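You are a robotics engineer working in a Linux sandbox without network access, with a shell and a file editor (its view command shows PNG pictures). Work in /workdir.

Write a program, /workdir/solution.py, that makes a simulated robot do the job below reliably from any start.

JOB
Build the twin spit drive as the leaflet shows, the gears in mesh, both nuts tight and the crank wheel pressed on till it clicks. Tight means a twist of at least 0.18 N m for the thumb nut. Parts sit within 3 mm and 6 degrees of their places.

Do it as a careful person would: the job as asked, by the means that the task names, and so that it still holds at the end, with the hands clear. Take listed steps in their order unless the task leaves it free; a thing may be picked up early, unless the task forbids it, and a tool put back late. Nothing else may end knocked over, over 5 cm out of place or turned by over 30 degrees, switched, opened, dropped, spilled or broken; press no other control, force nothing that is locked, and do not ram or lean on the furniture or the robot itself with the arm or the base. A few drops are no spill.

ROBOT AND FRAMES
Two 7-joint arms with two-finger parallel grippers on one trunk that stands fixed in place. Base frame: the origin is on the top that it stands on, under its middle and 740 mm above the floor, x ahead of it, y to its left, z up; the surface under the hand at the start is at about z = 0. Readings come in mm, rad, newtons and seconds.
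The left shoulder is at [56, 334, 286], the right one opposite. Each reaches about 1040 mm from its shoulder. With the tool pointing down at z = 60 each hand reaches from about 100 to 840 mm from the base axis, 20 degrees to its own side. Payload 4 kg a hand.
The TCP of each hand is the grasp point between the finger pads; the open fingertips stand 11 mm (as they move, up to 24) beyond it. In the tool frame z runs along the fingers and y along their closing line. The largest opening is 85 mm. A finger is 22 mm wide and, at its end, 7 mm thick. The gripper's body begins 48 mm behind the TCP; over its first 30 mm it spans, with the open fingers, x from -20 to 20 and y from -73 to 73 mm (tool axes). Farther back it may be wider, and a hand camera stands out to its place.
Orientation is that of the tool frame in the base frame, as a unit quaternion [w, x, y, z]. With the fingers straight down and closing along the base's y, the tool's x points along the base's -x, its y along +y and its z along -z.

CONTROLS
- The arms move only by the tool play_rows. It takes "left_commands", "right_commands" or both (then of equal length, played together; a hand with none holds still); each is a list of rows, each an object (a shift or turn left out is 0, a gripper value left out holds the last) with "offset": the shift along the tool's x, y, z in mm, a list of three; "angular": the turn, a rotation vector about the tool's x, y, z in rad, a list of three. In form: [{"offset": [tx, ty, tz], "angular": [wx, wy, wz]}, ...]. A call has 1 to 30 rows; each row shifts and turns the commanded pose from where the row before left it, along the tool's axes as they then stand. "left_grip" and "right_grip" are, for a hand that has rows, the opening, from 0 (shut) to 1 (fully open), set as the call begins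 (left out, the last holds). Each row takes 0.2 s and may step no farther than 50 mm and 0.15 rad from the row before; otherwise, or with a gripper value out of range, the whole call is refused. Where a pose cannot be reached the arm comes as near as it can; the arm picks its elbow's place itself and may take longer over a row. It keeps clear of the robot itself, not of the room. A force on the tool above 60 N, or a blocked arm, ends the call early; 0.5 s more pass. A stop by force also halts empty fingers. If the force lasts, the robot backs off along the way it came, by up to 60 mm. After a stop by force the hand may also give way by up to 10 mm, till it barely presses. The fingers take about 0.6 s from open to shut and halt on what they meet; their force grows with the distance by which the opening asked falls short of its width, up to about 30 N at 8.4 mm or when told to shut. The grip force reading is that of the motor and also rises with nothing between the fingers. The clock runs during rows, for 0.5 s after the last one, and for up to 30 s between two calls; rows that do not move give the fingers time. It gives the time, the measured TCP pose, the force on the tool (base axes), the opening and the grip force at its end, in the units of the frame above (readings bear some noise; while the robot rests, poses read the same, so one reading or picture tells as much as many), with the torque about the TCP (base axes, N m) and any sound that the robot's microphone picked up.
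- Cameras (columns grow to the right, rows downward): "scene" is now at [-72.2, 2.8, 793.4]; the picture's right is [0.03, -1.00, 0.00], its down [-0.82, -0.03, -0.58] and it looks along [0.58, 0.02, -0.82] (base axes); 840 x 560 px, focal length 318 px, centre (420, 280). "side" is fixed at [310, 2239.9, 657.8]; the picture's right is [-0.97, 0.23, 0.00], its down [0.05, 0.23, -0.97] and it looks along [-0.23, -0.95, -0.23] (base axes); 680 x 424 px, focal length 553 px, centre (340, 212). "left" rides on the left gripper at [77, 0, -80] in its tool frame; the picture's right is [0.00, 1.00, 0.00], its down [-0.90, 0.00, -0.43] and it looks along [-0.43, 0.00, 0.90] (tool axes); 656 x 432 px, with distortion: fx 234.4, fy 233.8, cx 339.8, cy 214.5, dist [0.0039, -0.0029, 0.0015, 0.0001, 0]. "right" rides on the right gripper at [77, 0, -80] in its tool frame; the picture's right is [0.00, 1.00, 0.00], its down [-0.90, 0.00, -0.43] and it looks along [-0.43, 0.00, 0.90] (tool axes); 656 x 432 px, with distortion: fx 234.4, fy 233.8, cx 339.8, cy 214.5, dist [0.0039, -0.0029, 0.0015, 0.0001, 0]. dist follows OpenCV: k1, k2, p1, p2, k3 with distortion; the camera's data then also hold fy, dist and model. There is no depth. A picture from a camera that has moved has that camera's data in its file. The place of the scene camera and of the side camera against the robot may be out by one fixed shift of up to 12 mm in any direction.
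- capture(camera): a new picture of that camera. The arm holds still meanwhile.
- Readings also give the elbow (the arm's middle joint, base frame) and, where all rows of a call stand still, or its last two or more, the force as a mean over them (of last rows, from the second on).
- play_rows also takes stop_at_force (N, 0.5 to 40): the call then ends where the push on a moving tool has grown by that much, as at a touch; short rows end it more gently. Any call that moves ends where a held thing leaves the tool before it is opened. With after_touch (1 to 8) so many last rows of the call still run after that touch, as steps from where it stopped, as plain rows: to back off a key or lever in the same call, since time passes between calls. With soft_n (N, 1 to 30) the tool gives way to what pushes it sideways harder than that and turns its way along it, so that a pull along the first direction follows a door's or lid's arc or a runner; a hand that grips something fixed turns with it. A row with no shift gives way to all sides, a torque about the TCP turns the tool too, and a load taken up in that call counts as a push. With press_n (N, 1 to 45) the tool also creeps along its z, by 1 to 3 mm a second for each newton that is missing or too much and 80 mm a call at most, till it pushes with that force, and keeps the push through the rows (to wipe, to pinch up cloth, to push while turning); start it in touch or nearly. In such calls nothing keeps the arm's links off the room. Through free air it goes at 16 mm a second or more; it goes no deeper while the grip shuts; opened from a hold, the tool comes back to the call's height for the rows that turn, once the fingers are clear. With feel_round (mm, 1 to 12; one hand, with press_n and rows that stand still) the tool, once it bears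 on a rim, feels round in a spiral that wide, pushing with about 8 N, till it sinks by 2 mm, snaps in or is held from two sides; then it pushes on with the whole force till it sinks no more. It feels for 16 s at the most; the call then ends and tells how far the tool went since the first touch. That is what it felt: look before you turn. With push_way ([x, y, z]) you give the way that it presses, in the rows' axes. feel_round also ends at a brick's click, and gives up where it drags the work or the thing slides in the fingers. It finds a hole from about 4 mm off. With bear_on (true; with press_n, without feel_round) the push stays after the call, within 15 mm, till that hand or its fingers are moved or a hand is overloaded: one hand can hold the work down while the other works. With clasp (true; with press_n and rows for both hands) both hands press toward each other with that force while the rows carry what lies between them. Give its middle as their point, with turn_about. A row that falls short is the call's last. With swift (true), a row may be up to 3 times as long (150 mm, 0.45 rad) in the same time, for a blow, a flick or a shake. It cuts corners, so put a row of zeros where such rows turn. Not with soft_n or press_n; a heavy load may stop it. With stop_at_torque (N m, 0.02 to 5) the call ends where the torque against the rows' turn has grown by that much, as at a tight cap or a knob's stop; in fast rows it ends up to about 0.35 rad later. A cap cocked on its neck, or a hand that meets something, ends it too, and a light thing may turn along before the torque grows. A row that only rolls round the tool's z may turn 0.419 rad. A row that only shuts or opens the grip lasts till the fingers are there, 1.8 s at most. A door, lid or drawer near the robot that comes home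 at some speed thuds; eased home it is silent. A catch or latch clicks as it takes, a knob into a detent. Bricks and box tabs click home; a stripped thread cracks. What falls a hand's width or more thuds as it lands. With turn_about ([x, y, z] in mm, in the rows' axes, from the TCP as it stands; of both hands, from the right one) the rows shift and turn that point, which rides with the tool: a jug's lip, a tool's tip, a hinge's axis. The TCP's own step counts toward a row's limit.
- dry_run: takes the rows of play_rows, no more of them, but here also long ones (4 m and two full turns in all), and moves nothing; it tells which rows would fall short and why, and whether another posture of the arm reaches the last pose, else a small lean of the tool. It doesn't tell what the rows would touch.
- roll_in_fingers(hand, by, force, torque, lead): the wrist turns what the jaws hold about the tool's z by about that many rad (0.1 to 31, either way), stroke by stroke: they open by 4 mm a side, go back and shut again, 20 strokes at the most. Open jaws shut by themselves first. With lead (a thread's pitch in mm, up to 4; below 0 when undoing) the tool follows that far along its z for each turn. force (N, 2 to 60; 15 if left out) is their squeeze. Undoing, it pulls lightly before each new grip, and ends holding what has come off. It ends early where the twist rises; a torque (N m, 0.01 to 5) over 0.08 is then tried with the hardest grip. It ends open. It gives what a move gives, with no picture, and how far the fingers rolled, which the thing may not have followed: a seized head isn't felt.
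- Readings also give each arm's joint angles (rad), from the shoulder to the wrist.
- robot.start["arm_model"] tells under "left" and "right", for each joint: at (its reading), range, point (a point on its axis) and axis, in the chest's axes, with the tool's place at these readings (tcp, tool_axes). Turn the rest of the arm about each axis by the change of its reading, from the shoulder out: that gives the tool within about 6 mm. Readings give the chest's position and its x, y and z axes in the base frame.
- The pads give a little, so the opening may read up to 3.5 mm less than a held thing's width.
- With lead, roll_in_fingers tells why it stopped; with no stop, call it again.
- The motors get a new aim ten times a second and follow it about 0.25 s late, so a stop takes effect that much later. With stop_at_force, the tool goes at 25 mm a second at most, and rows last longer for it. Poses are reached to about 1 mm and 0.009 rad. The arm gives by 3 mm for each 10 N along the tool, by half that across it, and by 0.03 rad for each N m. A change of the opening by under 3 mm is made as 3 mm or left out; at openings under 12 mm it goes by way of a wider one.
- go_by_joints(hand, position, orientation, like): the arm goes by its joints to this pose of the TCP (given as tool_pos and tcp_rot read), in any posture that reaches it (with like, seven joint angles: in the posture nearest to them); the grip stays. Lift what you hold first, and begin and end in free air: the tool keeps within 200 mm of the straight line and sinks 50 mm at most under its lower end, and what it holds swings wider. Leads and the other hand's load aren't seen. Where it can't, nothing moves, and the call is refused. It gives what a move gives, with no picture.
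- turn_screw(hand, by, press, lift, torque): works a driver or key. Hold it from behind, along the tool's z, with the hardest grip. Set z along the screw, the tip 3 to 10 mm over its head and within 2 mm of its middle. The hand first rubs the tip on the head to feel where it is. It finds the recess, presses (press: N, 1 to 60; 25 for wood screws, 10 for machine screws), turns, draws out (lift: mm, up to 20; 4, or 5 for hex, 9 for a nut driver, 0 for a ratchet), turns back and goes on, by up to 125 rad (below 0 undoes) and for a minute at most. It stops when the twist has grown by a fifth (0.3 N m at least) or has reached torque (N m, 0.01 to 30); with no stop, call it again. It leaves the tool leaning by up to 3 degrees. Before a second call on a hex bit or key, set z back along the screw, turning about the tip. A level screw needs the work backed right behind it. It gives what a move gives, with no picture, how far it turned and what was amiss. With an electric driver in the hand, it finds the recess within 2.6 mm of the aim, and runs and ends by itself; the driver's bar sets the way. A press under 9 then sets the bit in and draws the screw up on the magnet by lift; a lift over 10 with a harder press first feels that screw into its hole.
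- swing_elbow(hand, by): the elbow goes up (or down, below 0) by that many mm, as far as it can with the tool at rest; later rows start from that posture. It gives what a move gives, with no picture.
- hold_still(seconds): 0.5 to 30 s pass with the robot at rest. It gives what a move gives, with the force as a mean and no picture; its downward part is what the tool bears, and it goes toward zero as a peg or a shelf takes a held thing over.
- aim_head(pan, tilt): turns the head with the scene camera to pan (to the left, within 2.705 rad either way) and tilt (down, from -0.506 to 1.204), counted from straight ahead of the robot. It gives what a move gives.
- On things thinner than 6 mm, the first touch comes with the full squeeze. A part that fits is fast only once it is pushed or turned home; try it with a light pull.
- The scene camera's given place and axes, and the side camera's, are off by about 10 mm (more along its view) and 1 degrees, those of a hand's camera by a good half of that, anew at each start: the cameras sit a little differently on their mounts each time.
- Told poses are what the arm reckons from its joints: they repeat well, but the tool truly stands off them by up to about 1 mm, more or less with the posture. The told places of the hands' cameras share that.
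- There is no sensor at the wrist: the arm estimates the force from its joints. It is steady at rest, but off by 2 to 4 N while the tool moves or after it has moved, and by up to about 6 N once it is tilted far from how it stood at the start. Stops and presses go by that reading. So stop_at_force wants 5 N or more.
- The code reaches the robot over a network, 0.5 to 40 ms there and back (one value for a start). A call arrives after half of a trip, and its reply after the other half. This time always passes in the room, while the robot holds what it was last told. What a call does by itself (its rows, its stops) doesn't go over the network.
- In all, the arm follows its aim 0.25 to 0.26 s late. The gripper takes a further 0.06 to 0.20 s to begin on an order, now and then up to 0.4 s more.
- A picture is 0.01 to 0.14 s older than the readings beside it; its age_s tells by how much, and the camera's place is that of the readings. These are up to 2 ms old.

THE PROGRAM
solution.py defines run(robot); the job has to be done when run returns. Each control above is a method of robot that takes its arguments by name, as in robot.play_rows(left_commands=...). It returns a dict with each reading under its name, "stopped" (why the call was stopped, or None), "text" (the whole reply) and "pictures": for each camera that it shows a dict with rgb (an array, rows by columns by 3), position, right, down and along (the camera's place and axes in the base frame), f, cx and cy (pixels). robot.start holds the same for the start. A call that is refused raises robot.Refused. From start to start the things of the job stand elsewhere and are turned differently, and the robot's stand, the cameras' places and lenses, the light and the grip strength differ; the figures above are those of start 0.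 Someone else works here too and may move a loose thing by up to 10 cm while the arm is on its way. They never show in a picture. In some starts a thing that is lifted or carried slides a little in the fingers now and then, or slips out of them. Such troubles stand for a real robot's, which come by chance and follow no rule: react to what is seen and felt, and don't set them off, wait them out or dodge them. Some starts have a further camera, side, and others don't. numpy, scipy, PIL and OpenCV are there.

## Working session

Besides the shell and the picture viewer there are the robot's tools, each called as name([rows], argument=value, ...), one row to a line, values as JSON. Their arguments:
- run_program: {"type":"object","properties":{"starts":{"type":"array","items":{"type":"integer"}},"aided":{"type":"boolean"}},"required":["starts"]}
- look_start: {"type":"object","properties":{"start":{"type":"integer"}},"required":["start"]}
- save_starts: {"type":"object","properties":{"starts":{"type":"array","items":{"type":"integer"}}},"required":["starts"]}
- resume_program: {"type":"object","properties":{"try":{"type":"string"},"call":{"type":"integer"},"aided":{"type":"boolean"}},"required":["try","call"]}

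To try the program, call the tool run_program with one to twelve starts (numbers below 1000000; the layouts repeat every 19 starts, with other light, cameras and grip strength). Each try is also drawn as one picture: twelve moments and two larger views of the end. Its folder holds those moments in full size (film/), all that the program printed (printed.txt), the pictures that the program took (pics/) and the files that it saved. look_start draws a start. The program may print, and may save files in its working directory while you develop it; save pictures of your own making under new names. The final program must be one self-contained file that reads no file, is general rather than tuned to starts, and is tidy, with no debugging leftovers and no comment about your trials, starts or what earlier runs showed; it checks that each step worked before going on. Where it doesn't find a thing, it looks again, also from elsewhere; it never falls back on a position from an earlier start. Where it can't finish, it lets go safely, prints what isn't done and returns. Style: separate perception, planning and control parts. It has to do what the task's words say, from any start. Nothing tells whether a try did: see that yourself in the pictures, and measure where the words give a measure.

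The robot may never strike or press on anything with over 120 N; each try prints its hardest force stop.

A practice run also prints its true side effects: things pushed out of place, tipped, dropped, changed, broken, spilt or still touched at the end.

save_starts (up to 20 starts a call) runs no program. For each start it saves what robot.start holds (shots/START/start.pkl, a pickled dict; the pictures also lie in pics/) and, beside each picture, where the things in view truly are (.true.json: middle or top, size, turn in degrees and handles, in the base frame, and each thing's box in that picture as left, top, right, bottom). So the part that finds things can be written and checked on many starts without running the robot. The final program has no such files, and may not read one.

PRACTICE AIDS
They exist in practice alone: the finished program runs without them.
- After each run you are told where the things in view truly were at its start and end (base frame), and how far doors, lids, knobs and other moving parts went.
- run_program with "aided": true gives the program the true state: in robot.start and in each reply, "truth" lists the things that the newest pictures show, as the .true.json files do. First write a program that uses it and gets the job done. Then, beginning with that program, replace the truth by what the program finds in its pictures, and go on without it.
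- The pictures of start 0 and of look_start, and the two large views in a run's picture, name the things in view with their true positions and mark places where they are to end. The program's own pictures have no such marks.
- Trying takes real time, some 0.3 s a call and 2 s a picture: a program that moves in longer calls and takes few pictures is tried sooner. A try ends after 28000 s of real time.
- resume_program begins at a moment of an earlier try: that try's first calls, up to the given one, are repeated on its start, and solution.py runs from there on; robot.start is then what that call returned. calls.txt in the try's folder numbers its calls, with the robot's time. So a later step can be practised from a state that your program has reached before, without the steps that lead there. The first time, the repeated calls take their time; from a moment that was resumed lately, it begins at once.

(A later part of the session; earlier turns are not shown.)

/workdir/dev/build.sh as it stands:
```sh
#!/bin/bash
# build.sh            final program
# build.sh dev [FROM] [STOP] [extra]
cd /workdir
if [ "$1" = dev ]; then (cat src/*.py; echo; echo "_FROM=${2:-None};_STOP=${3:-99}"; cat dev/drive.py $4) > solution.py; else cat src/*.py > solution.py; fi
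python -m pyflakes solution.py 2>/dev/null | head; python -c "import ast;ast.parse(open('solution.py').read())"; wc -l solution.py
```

```bash
cd /workdir; cat src/52_fitter.py src/53_finisher.py src/60_job.py
```

```text
class Fitter:
    """Takes parts and sets them on their seats, and checks each of these."""

    def __init__(self, rig, table, arms, scout):
        self.rig, self.table, self.arms, self.scout, self.planner = rig, table, arms, scout, arms.planner

    def resting_on(self, seat, plate=None):
        """Where a part comes to rest on its seat, and the turn after which it fits again."""
        pose, period = home_pose(self.table, seat, plate or self.table.plate.pose)
        return pose.raised(seat.rest), period

    def take(self, part, approach):
        """Grips a part and lifts it, looking twice on the way down whether it still lies as planned."""
        hand, kind, planned = approach.hand, part.kind, part.pose
        self.arms.reach(approach, approach.opening)
        grip = self._regard(part, planned, approach)
        rise = way_out(grip.R) / way_out(grip.R)[2]
        clear = part.corners[:, 2].max() + 10 - grip(self.arms.carried(hand))[:, 2].min()
        self.arms.lower(hand, grip.shifted(rise * clear), step=12)
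        grip = self._regard(part, planned, approach)
        self.table.forget(part)
        if self.arms.lower(hand, grip.shifted(rise * (clear - 6)), grip) > 2.5:
            raise Mishap(f"the fingers met something on their way down to the {kind.name}")
        self.rig.grip(hand, 0)
        opening, width = self.rig.opening(hand), approach.grip.width
        if abs(opening - width + 1) > 3:
            self.rig.grip(hand, max(approach.opening, opening + 6))
            raise Mishap(f"the fingers closed to {opening:.0f} mm, which is not the {kind.name}'s width")
        held = self.rig.tool(hand).inverse() @ part.pose
        if kind.reversible and held.axis @ approach.grip.tool.inverse().axis < 0:
            held = held @ kind.flip
        self.arms.load = Load(kind, squared_up(kind, held, width), replace(approach, tool=grip))
        self.arms.rise(hand)
        self._see_load()

    def _regard(self, part, planned, approach):
        """The planned grip, moved along with the part as a new picture shows it."""
        if self.table.follow(self.rig.look(approach.hand), part) < STILL_THERE:
            self.table.forget(part)
            raise Mishap(f"the {part.kind.name} is no longer where it was")
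        pose = part.pose if part.kind is BRIDGE else part.pose.spun_like(planned)
        if pose.gap(planned)[0] > 7 or pose.gap(planned)[1] > 0.2:
            raise Mishap(f"the {part.kind.name} lies otherwise than it seemed")
        if pose.gap(planned)[1] < 0.02 and part.kind is not BRIDGE:
            pose = Pose(pose.p, planned.R)
        return pose @ planned.inverse() @ approach.tool

    def _see_load(self):
        load = self.arms.load
        view = self.rig.look(load.hand)
        load.held, _ = find_in_hand(view, load.kind, load.held, load.width)
        return view

    def shove(self, part, approach, push):
        """Pushes a part along with the shut fingers. Where it comes to lie has to be looked for."""
        self.arms.reach(approach, 0)
        self.table.forget(part)
        if self.arms.lower(approach.hand, approach.tool.raised(45), approach.tool) < 2.5:
            self.arms.glide(approach.hand, approach.tool.shifted(push), step=4, stop_at_force=8)
            self.arms.glide(approach.hand, self.rig.tool(approach.hand).shifted(-5 * unit(push)))
        self.arms.rise(approach.hand)

    def put_down(self, poses):
        """Sets the load down in one of several poses and lets go. Returns whether there was a way to."""
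        load = self.arms.load
        unspun = load.held.spun(azimuth(load.held.R[1]) - np.pi / 2)
        approach = self.planner.place(load, unspun, poses)
        if approach is None:
            return False
        pose = approach.tool @ unspun
        self.arms.reach(approach)
        self._see_load()
        goal = pose.spun_like(self.arms.held_part.pose) @ load.held.inverse()
        self.arms.lower(load.hand, goal.at_height(approach.hover.p[2]), goal.raised(12), step=10)
        self.arms.lower(load.hand, goal, beyond=4, step=3)
        part = self.let_go(approach.opening).righted()
        self.table.parts.append(part)
        if self.table.follow(self.rig.look(load.hand), part) < STILL_THERE:
            self.table.forget(part)
        return True

    def put_back(self):
        """Returns the load the way it came. How it then lies has to be looked for."""
        pickup = self.arms.load.pickup
        self.arms.reach(pickup)
        self.arms.lower(pickup.hand, pickup.tool, step=5)
        self.let_go(pickup.opening)

    def leave_below(self):
        """Lowers the load onto whatever is under it, and lets go."""
        load = self.arms.load
        self.arms.lower(load.hand, self.rig.tool(load.hand).raised(-self.arms.held_part.corners[:, 2].min()), step=10)
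        self.let_go(load.width + 10)

    def let_go(self, opening):
        """Opens the fingers and lifts the hand. Returns the part as it was left."""
        hand, part, self.arms.load = self.arms.load.hand, self.arms.held_part, None
        self.table.last_known[part.kind] = part.centre
        self.rig.grip(hand, opening)
        self.arms.rise(hand)
        return part

    def insert(self, seat):
        """Sets the load on its pin, stud or shaft, lets go and looks how it sits. Returns the part."""
        load = self.arms.load
        for attempt in range(4):
            goals, planned = all_turns(*self.resting_on(seat)), load.pickup.grip.tool.inverse().spun_like(load.held)
            approach = self.planner.place(load, load.held, goals) or self.planner.place(load, planned, goals)
            if approach is None:
                raise Mishap(f"the {load.kind.name} can't reach its place as it is held")
            try:
                self.arms.reach(approach)
            except Refusal:
                self.arms.shun_latest()
                continue
            if self._thread_on(seat, approach):
                self.let_go(approach.opening)
                return self.inspect(load.hand, seat)
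            self.arms.rise(load.hand)
            self.planner.shunned += [approach] * attempt
        raise Mishap(f"the {load.kind.name} does not go on")

    def _aim(self, seat):
        """The tool's pose that puts the load on its seat, from one picture of both."""
        view, part = self._see_load(), self.arms.held_part
        if seat.kind.teeth:
            self.table.follow_teeth(view, part)
        pose, period = self.resting_on(seat, self.table.follow_plate(view, [part]))
        return pose.spun_like(part.pose, period) @ self.arms.load.held.inverse()

    def _thread_on(self, seat, approach):
        """Lowers the load onto its seat, wiggling where it catches. Returns whether it went on."""
        hand, travel = approach.hand, seat.entry - seat.foot - seat.rest
        goal = self._aim(seat)
        if goal.gap(approach.tool)[1] > 0.3:
            return False
        if self.arms.lower(hand, goal.at_height(approach.hover.p[2] - 3), goal.raised(travel + 7), step=10) > 3:
            return False
        goal, self.rig.sounds = self._aim(seat), ""
        gap = self.arms.lower(hand, goal.raised(travel + 3), goal, beyond=2.5, step=3)
        for reach in (1.0, 1.8, 2.5, 1.5):
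            if gap < 2.0:
                break
            self.arms.press(hand, 6, *wiggle(seat.kind, self.rig.tool(hand), self.arms.load.held, reach))
            gap, before = self.rig.tool(hand).p[2] - goal.p[2], gap
            if gap < 3.0 and before - gap < 0.4:
                break
        if seat.kind is CRANK and gap < 3.0:
            self.press_till_snap(hand, (19, 24))
        return gap < max(3.0, 0.5 * travel)

    def press_till_snap(self, hand, forces):
        for force in forces:
            if not self.clicked:
                self.arms.press(hand, force)

    @property
    def clicked(self):
        """Whether the crank wheel has snapped onto the shaft."""
        return "snap" in self.rig.sounds or "click" in self.rig.sounds

    def inspect(self, hand, seat):
        """Notes the part that sits on a seat. If the hand's picture leaves a doubt, others are taken."""
        views, sightings = [self.rig.look(hand)], []
        while True:
            home, _ = home_pose(self.table, seat, self.table.follow_plate(views[-1]))
            part, score = self.table.on_post(views[-1], seat.kind, home, seat.entry - seat.foot + 4)
            rise = part.pose.p[2] - home.p[2]
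            part.fitted = rise < seat.rest + 2.5 and part.pose.tilt < 0.09
            if part.fitted:
                part.pose = Pose(home.p + Z * (seat.rest if rise > seat.rest - 3.5 else max(rise, 0)), turn(Z * part.pose.yaw))
            sightings.append((score * (1.5 if part.fitted else 1), part))
            if (part.fitted and score > LIKELY) or len(views) == 3:
                break
            self.table.parts.append(part)
            count, views = len(views), self.scout.views_of(part.corners[::4], (150, 180, 220), 1, views)
            self.table.parts.remove(part)
            if len(views) == count:
                break
        score, part = max(sightings, key=lambda sighting: sighting[0])
        if score < STILL_THERE:
            raise Mishap(f"the {seat.kind.name} is not on its place")
        self.table.parts.append(part)
        if not part.fitted:
            raise Mishap(f"the {seat.kind.name} has not gone down to its place")
        return part


THREAD_PITCH = 1.25
NUT_OPENING = 41.0
WRIST_STROKE = 1.3      # long enough for the pads to bear on the nut's knurls from every side
TIGHT, AMPLE = 0.22, 0.36       # N m: the least reading of a nut's twist that will do, and that at which to stop


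class Finisher:
    """Screws the nuts down and presses the crank wheel home."""

    def __init__(self, rig, table, arms, fitter):
        self.rig, self.table, self.arms, self.fitter = rig, table, arms, fitter

    def finish(self, seat, part):
        if seat.kind is NUT:
            self.tighten(seat, part)
        if seat.kind is CRANK and not self.fitter.clicked:
            self.press_home(seat, part)

    def _come_over(self, seat, part, level, width, opening, yaws):
        """Brings an empty hand straight over a part on its seat, for the fingertips to reach a level above its foot
        when they stand at that width. Returns the hand and the tool's pose for that."""
        tip = part.pose(Z * (level + fingertip(width)))
        approach = self.arms.planner.touch([Pose(tip, pointing_down(yaw)) for yaw in yaws], opening, part)
        if approach is None:
            raise Mishap(f"no hand can stand straight over the {part.kind.name}")
        self.arms.reach(approach, opening)
        post = self.table.follow_plate(self.rig.look(approach.hand))([*seat.spot, 0])
        return approach.hand, Pose([*post[:2], tip[2]], approach.tool.R)

    def tighten(self, seat, nut):
        """Screws a nut down its stud and twists it tight. A nut that jams on its way is screwed off again."""
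        hand, grip = self._come_over(seat, nut, 4.0, NUT.width, NUT_OPENING, SPINS)
        if self.arms.lower(hand, grip.raised(20), grip) < 2.5:
            way = nut.pose.p[2] - seat.foot
            gone = self._screw(hand, way + 1.5)
            if way - gone < 2.5 and any(self._twist_up(hand) >= TIGHT for _ in range(3)):
                nut.pose = nut.pose.at_height(seat.foot)
                return self.arms.rise(hand)
            if way - gone >= 2.5 and gone < 0.1:
                self._screw(hand, way - seat.rest - 1)
                self.rig.grip(hand, NUT_OPENING)
        self.arms.rise(hand)
        self.table.forget(nut)
        self.fitter.inspect(hand, seat)
        raise Mishap("the thumb nut is not tight yet")

    def _screw(self, hand, depth):
        """Rolls a nut down its thread by up to that depth, or up if it is negative. Returns how far it went."""
        whole, rolled, way = 2 * np.pi * abs(depth) / THREAD_PITCH, 0.0, float(np.sign(depth))
        while whole - rolled > 0.5:
            reply = self.rig.call("roll_in_fingers", hand=hand, by=way * float(min(whole - rolled, 30)), force=20,
                                  torque=0.18 if way > 0 else 0.5, lead=way * THREAD_PITCH)
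            rolled += abs(reply["fingers rolled"])
            if reply["stopped"] or abs(reply["fingers rolled"]) < 0.3:
                break
        return rolled * THREAD_PITCH / (2 * np.pi)

    def _twist_up(self, hand):
        """Turns a nut on with the hardest grip, in small steps. Returns the greatest twist that it bore."""
        self.rig.grip(hand, NUT_OPENING)
        self.rig.spin(hand, -max(WRIST_STROKE + 0.4 - self.rig.models[hand].room_to_spin(self.rig.joints(hand)), 0.2))
        idle = []
        for _ in range(3):
            self.rig.spin(hand, 0.07)
            idle.append(self.rig.twist(hand))
        self.rig.grip(hand, 0)
        greatest = 0.0
        for _ in np.arange(0, WRIST_STROKE, 0.05):
            if greatest < AMPLE:
                self.rig.spin(hand, 0.05)
                greatest = max(greatest, self.rig.twist(hand) - np.mean(idle))
        self.rig.grip(hand, NUT_OPENING)
        return greatest

    def press_home(self, seat, crank):
        """Presses the crank wheel down with a fingertip to either side of the shaft, till it clicks."""
        yaws = crank.pose.yaw + np.add.outer((0, np.pi), (0, -0.25, 0.25)).ravel()
        hand, touch = self._come_over(seat, crank, CRANK.waists[0].high, 28, 28, yaws)
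        if self.arms.lower(hand, touch.raised(25), touch, beyond=3) < 4:
            self.fitter.press_till_snap(hand, (25, 35, 45))
        self.arms.rise(hand)
        if not self.fitter.clicked:
            self.table.forget(crank)
            self.fitter.inspect(hand, seat)
            raise Mishap("the crank wheel has not clicked")


# ======================================================================================
# The job
# ======================================================================================

ATTEMPTS = 8


class Job:
    """Fills the seats in the leaflet's order, and tries a step again after a mishap."""

    def __init__(self, robot):
        self.rig, self.table = Rig(robot), Table()
        self.arms = Arms(self.rig, self.table)
        self.scout = Scout(self.rig, self.table, self.arms)
        self.fitter = Fitter(self.rig, self.table, self.arms, self.scout)
        self.finisher = Finisher(self.rig, self.table, self.arms, self.fitter)
        self.to_do = list(SEATS)

    def prepare(self):
        self.scout.get_bearings()
        self.scout.survey_boards()

    def build(self):
        while self.to_do:
            self.fill(self.to_do[0])
            print(f"The {self.to_do.pop(0).kind.name} is on.")

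    def fill(self, seat):
        self.arms.planner.shunned.clear()
        for _ in range(ATTEMPTS):
            try:
                return self.finisher.finish(seat, self.occupy(seat))
            except Mishap as mishap:
                print(f"Trying again: {mishap}.")
                self.arms.shun_latest()
                self.empty_hand()
        raise Failure(f"the {seat.kind.name} could not be fitted")

    def occupy(self, seat):
        """The part that sits on a seat, after one has been set there if need be."""
        for part in self.table.on_spot(seat.kind, self.table.plate.pose([*seat.spot, 0])):
            if part.fitted:
                return part
        if self.arms.load is None:
            self.fetch(seat)
        return self.fitter.insert(seat)

    def fetch(self, seat):
        """Takes a part for a seat, after moving it if it can't go there as it lies. One that is stuck on the seat comes first."""
        kind = seat.kind
        pose, period = self.fitter.resting_on(seat)
        goals = all_turns(pose, period * (kind is BRIDGE))
        for _ in range(4):
            if self.table.missing(kind):
                self.scout.seek(kind)
            parts = self.table.on_spot(kind, pose.p) or self.table.loose(kind)
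            plans = [(self.arms.planner.pick(part, goals), part) for part in parts]
            if any(approach for approach, _ in plans):
                approach, part = min((plan for plan in plans if plan[0]), key=lambda plan: plan[0].cost)
                return self.fitter.take(part, approach)
            if not any(self.restage(part, goals) for part in parts) and not any(map(self.shove, parts)):
                for part in parts:
                    self.table.forget(part)
                break
        raise Mishap(f"no grip was found that brings the {kind.name} to its place")

    def restage(self, part, goals):
        """Moves a part to a free place, turning it over as need be. Returns whether there was a way to."""
        approach, poses = self.arms.planner.restage(part, goals)
        if approach:
            self.fitter.take(part, approach)
            if not self.fitter.put_down(poses):
                raise Mishap(f"the {part.kind.name} can't be set down as it is held")
        return approach is not None

    def shove(self, part):
        """Pushes a part out to where it has more room. Returns whether there was a way to."""
        approach, push = self.arms.planner.shove(part)
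        if approach:
            self.fitter.shove(part, approach, push)
        return approach is not None

    def empty_hand(self):
        """Sets down what is still held: on a free place, or else where it was taken from."""
        load = self.arms.load
        if load is None:
            return
        try:
            places, heights = free_places(self.table, load.kind)[:6], self.table.heights()
            choices = [poses for place in places for poses in resting_poses(heights, load.kind, place)]
            if not any(map(self.fitter.put_down, choices)):
                self.fitter.put_back()
        except Mishap as mishap:
            print(f"While setting it down: {mishap}.")

    def withdraw(self):
        """Lets go of everything and takes both hands away from the work."""
        self.empty_hand()
        for hand in HANDS:
            try:
                if self.arms.holds(hand):
                    self.fitter.leave_below()
                self.arms.park(hand)
            except Mishap as mishap:
                print(f"The {hand} arm stays where it is: {mishap}.")


def run(robot):
    job = Job(robot)
    try:
        job.prepare()
        job.build()
    except (Failure, Mishap) as failure:
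        print(f"Giving up: {failure}.")
    finally:
        job.withdraw()
        left = ", ".join(seat.kind.name for seat in job.to_do)
        print(f"Not done: {left}." if left else "The spit drive is built.")
```

```bash
cd /workdir; dev/brief.sh runs/021_start98 runs/021_start107 runs/021_start113 | cut -c1-220
```

```text
runs/021_start98
 cal 0.72 cal 0.76
27 drive t91: pick12 L0.58 L0.53 [37 Trying again: the drive gear has slipped out of the fingers.] find find pick12 L0.55 L0.47 [58 Trying again: the drive gear has slipped out of the fingers.] find find pick12 L0.57 L0.
108 spit t289: pick4 pick12 L0.48 L0.43 h.49 place13 h.50 h.54 P-0.3/.54
126 spit t324: pick4 L0.53 L0.44 h.63(+0.8,-1.1,-0) place12 h.62 h.62 P0.7/.50
145 idler t360: pick24 pick12 L0.54 L0.52 h.53 place1 h.53 h.56 P-0.0/.58
164 idler t398: pick12 L0.48 L0.47 h.51(-1.2,-1.1,+1) place11 h.47 h.46 g1.9 P0.4/.53
183 space t434: pick12 pick12 L0.67 L0.00 [190 Trying again: the spacer sleeve is no longer where it was.] find find pick12 pick12 L0.67 L0.74 h.81 place12 h.68 h.61 P0.2/.48
215 space t509: pick12 L0.54 L0.55 h.73 place12 h.66 h.67 P0.7/.42
232 beari t546: pick12 L0.54 L0.44 h.86(+0.2,+2.1,+1) place13 h.79 h.84 P-0.5/.61
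250 thumb t578: pick15 pick12 L0.72 L0.71 h.84 place13 h.62 h.65 P6.9/.40 R13.7 R15.7 R8.3!
293 thumb t815: pick15 L0.86 L0.71 h.71 place10 h.80 h.69 P7.0/.40 R15.8 R15.7 R6.1!
333 crank t1039: pick24 L0.56 L0.52 h.64(-0.6,-0.3,+2) place27 h.64 h.67 W19 W24 <snap> P-0.4/.40 [354 The spit drive is built.] [354 real 1678 cpu 130 sim 1075.8]
runs/021_start107
 cal 0.74 cal 0.77
29 drive t94: L0.50 L0.47 h.54 place1 h.53 h.52 P-0.1/.44
47 spit t134: pick13 L0.53 L0.60 h.54 h.55 h.59 P-0.7/.40
64 spit t163: pick13 L0.45 L0.44 h.60(+0.0,-1.5,-0) place13 h.60 h.60 P0.3/.51
82 idler t198: pick9 L0.45 L0.43 h.63 place1 h.64 h.61(+0.5,-1.1,+1) P-1.1/.53
98 idler t226: pick9 L0.57 L0.54 [106 Trying again: the fingers closed to 0 mm, which is not the idler] find find pick24 L0.50 L0.47 h.59(+0.3,-1.8,+0) place24 h.61 h.63 g2.6 W6 P1.3/.57
136 space t328: pick12 pick36 L0.52 L0.69 h.89 place12 h.68 h.60 P0.7/.50
155 space t378: pick36 L0.55 L0.56 h.72(-1.1,+0.3,+0) place56 h.88 h.89 P4.0/.29 P0.1/.40
179 beari t424: L0.57 L0.37 h.89(-1.3,+2.3,+0) h.79 h.83 P0.0/.60
198 thumb t464: pickNone L0.75 L0.75 h.92 place1 h.79 h.62 P7.5/.51 R16.7 R15.7 R5.6!
248 thumb t695: pickNone pick12 L0.45 L0.55 h.69(+0.3,-0.4,-3) place35 [259 REFUSED 259 go_by_joints it found no way there; nothing moved] h.74 L0.75 L0.42 L0.69 h.91(-1.0,-0.7,+1) place1 h.87 h.80 g4.1 W6 P7.7/.38 R16.4
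309 crank t977: L0.60 L0.56 h.63 place1 h.47 h.50 W19 W24 <snap> P-0.3/.39 [334 The spit drive is built.] [334 real 1544 cpu 117 sim 1024.8]
runs/021_start113
 cal 0.7 cal 0.82
23 drive t67: L0.48 L0.44 h.48 h.54 h.52 P0.0/.41
42 spit t103: pick4 L0.47 L0.43 h.52(+0.7,-1.3,+1) h.54 h.57 P-0.5/.49
60 spit t134: pick4 L0.57 L0.41 h.58 place12 h.68 h.67 P0.0/.48
77 idler t161: L0.55 L0.46 h.64 place1 h.63 h.64 P-0.1/.53
93 idler t189: L0.53 L0.52 h.60 placeNone h.67 h.66 P0.3/.55
110 space t215: pick24 pick36 L0.55 L0.59 h.81(+0.8,-1.0,+0) place24 h.67 h.66 P3.0/.45 P-0.2/.53
131 space t255: pick36 L0.55 L0.56 h.74(+0.1,-1.1,+0) placeNone placeNone [140 Trying again: the spacer sleeve can't reach its place as it is h] placeNone place35 h.76 L0.57 pick36 L0.61 L0.66 h.74 place55 h.94 h.87 g1.8
166 beari t321: L0.55 L0.34 h.79(-1.8,+2.4,+0) h.70 h.75 g5.4 W6 P0.1/.52
186 thumb t368: pick12 pick11 L0.69 L0.69 h.80(-0.7,-1.0,+1) place14 h.66 h.68 P6.8/.39 R17.2 R15.7 R5.1!
233 thumb t601: pick11 L0.73 L0.78 h.85(-1.7,-1.1,+12) place48 h.79 h.81 g7.4 W6 W6 P7.3/.58 R17.6 R15.7 R4.4!
273 crank t856: L0.55 L0.50 h.55(-1.0,+0.5,+1) place1 h.45 h.45 W19 W24 <snap> P-0.8/.33 [295 The spit drive is built.] [295 real 1533 cpu 77 sim 897.4]
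```

```bash
cd /workdir; dev/build.sh; grep -n -i "start\b\|debug\|trial\|truth\|open(\|pickle\|TODO" solution.py | head -30; awk 'length>130' solution.py | wc -l
```

```text
2495 solution.py
494:def descend(residuals, start, weights, tolerance, prior, rounds=3):
496:    x = np.array(start, float)
916:def likely_leans(kind, start, tumbled):
920:        return [leans(0), [turn(start.R[:, i] * a) for i in (0, 1) for tilt in tilts[i] for a in (tilt, -tilt)]]
1031:            found = [self._identify(views, tints, ground, kind, start, tumbled)
1032:                     for start in self._spot(views, tints, ground, kind, area)]
1066:    def _identify(self, views, tints, ground, kind, start, tumbled):
1069:        views, tints = zip(*[(v, t) for v, t in zip(views, tints) if v.shows(start.p)] or zip(views, tints))
1071:        floors = [level + Z * floor for floor in self.floors(kind, start.p)]
1074:        for rank, turns in enumerate(likely_leans(kind, start, tumbled)):
1075:            poses = [Pose(start.p - R @ kind.body, R @ start.R).spun(spin) for R in turns for spin in spins]
1133:            start = best_spin(views, gear.kind, gear.pose)
1134:            pose, score = fit_shape(views, gear.kind.shape, start, [0.7, 0.7, 0, 0, 0, 0.1])
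1172:    for start, doubt in zip(starts, (0.0, 0.1, 0.1, 0.2, 0.2)):
1173:        start = best_spin([view], kind, start) if kind.teeth else start
1174:        axes = np.column_stack([np.cross(tool.R[:, 1], start.axis), tool.R[:, 1], start.axis])
1175:        pose, score = fit_shape([view], kind.shape, start, give, (4, 3, 2, 2), Pose(start(kind.body), axes))
1404:        start, middle, end = map(self.model.pose, (self.joints, halfway, goal))
1405:        bend = min((centre - middle.p) @ inward, 0.45 * start.gap(end)[0])
1406:        stop = middle.shifted(bend * inward).at_height(max(start.p[2], end.p[2]))
1822:        self.robot, self.readings, self.sounds = robot, dict(robot.start), ""
1823:        chest = Pose(robot.start["chest position"], np.transpose(robot.start["chest axes"])).rigid()
1824:        self.models = {hand: ArmModel(robot.start["arm_model"][hand], chest) for hand in HANDS}
1825:        self.lenses = {camera: Lens() for camera in robot.start["pictures"]}
1826:        self.first_views = {camera: self._view(camera, picture) for camera, picture in robot.start["pictures"].items()}
1940:        """Brings a hand to the start of an approach, after the other has made way."""
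0
```

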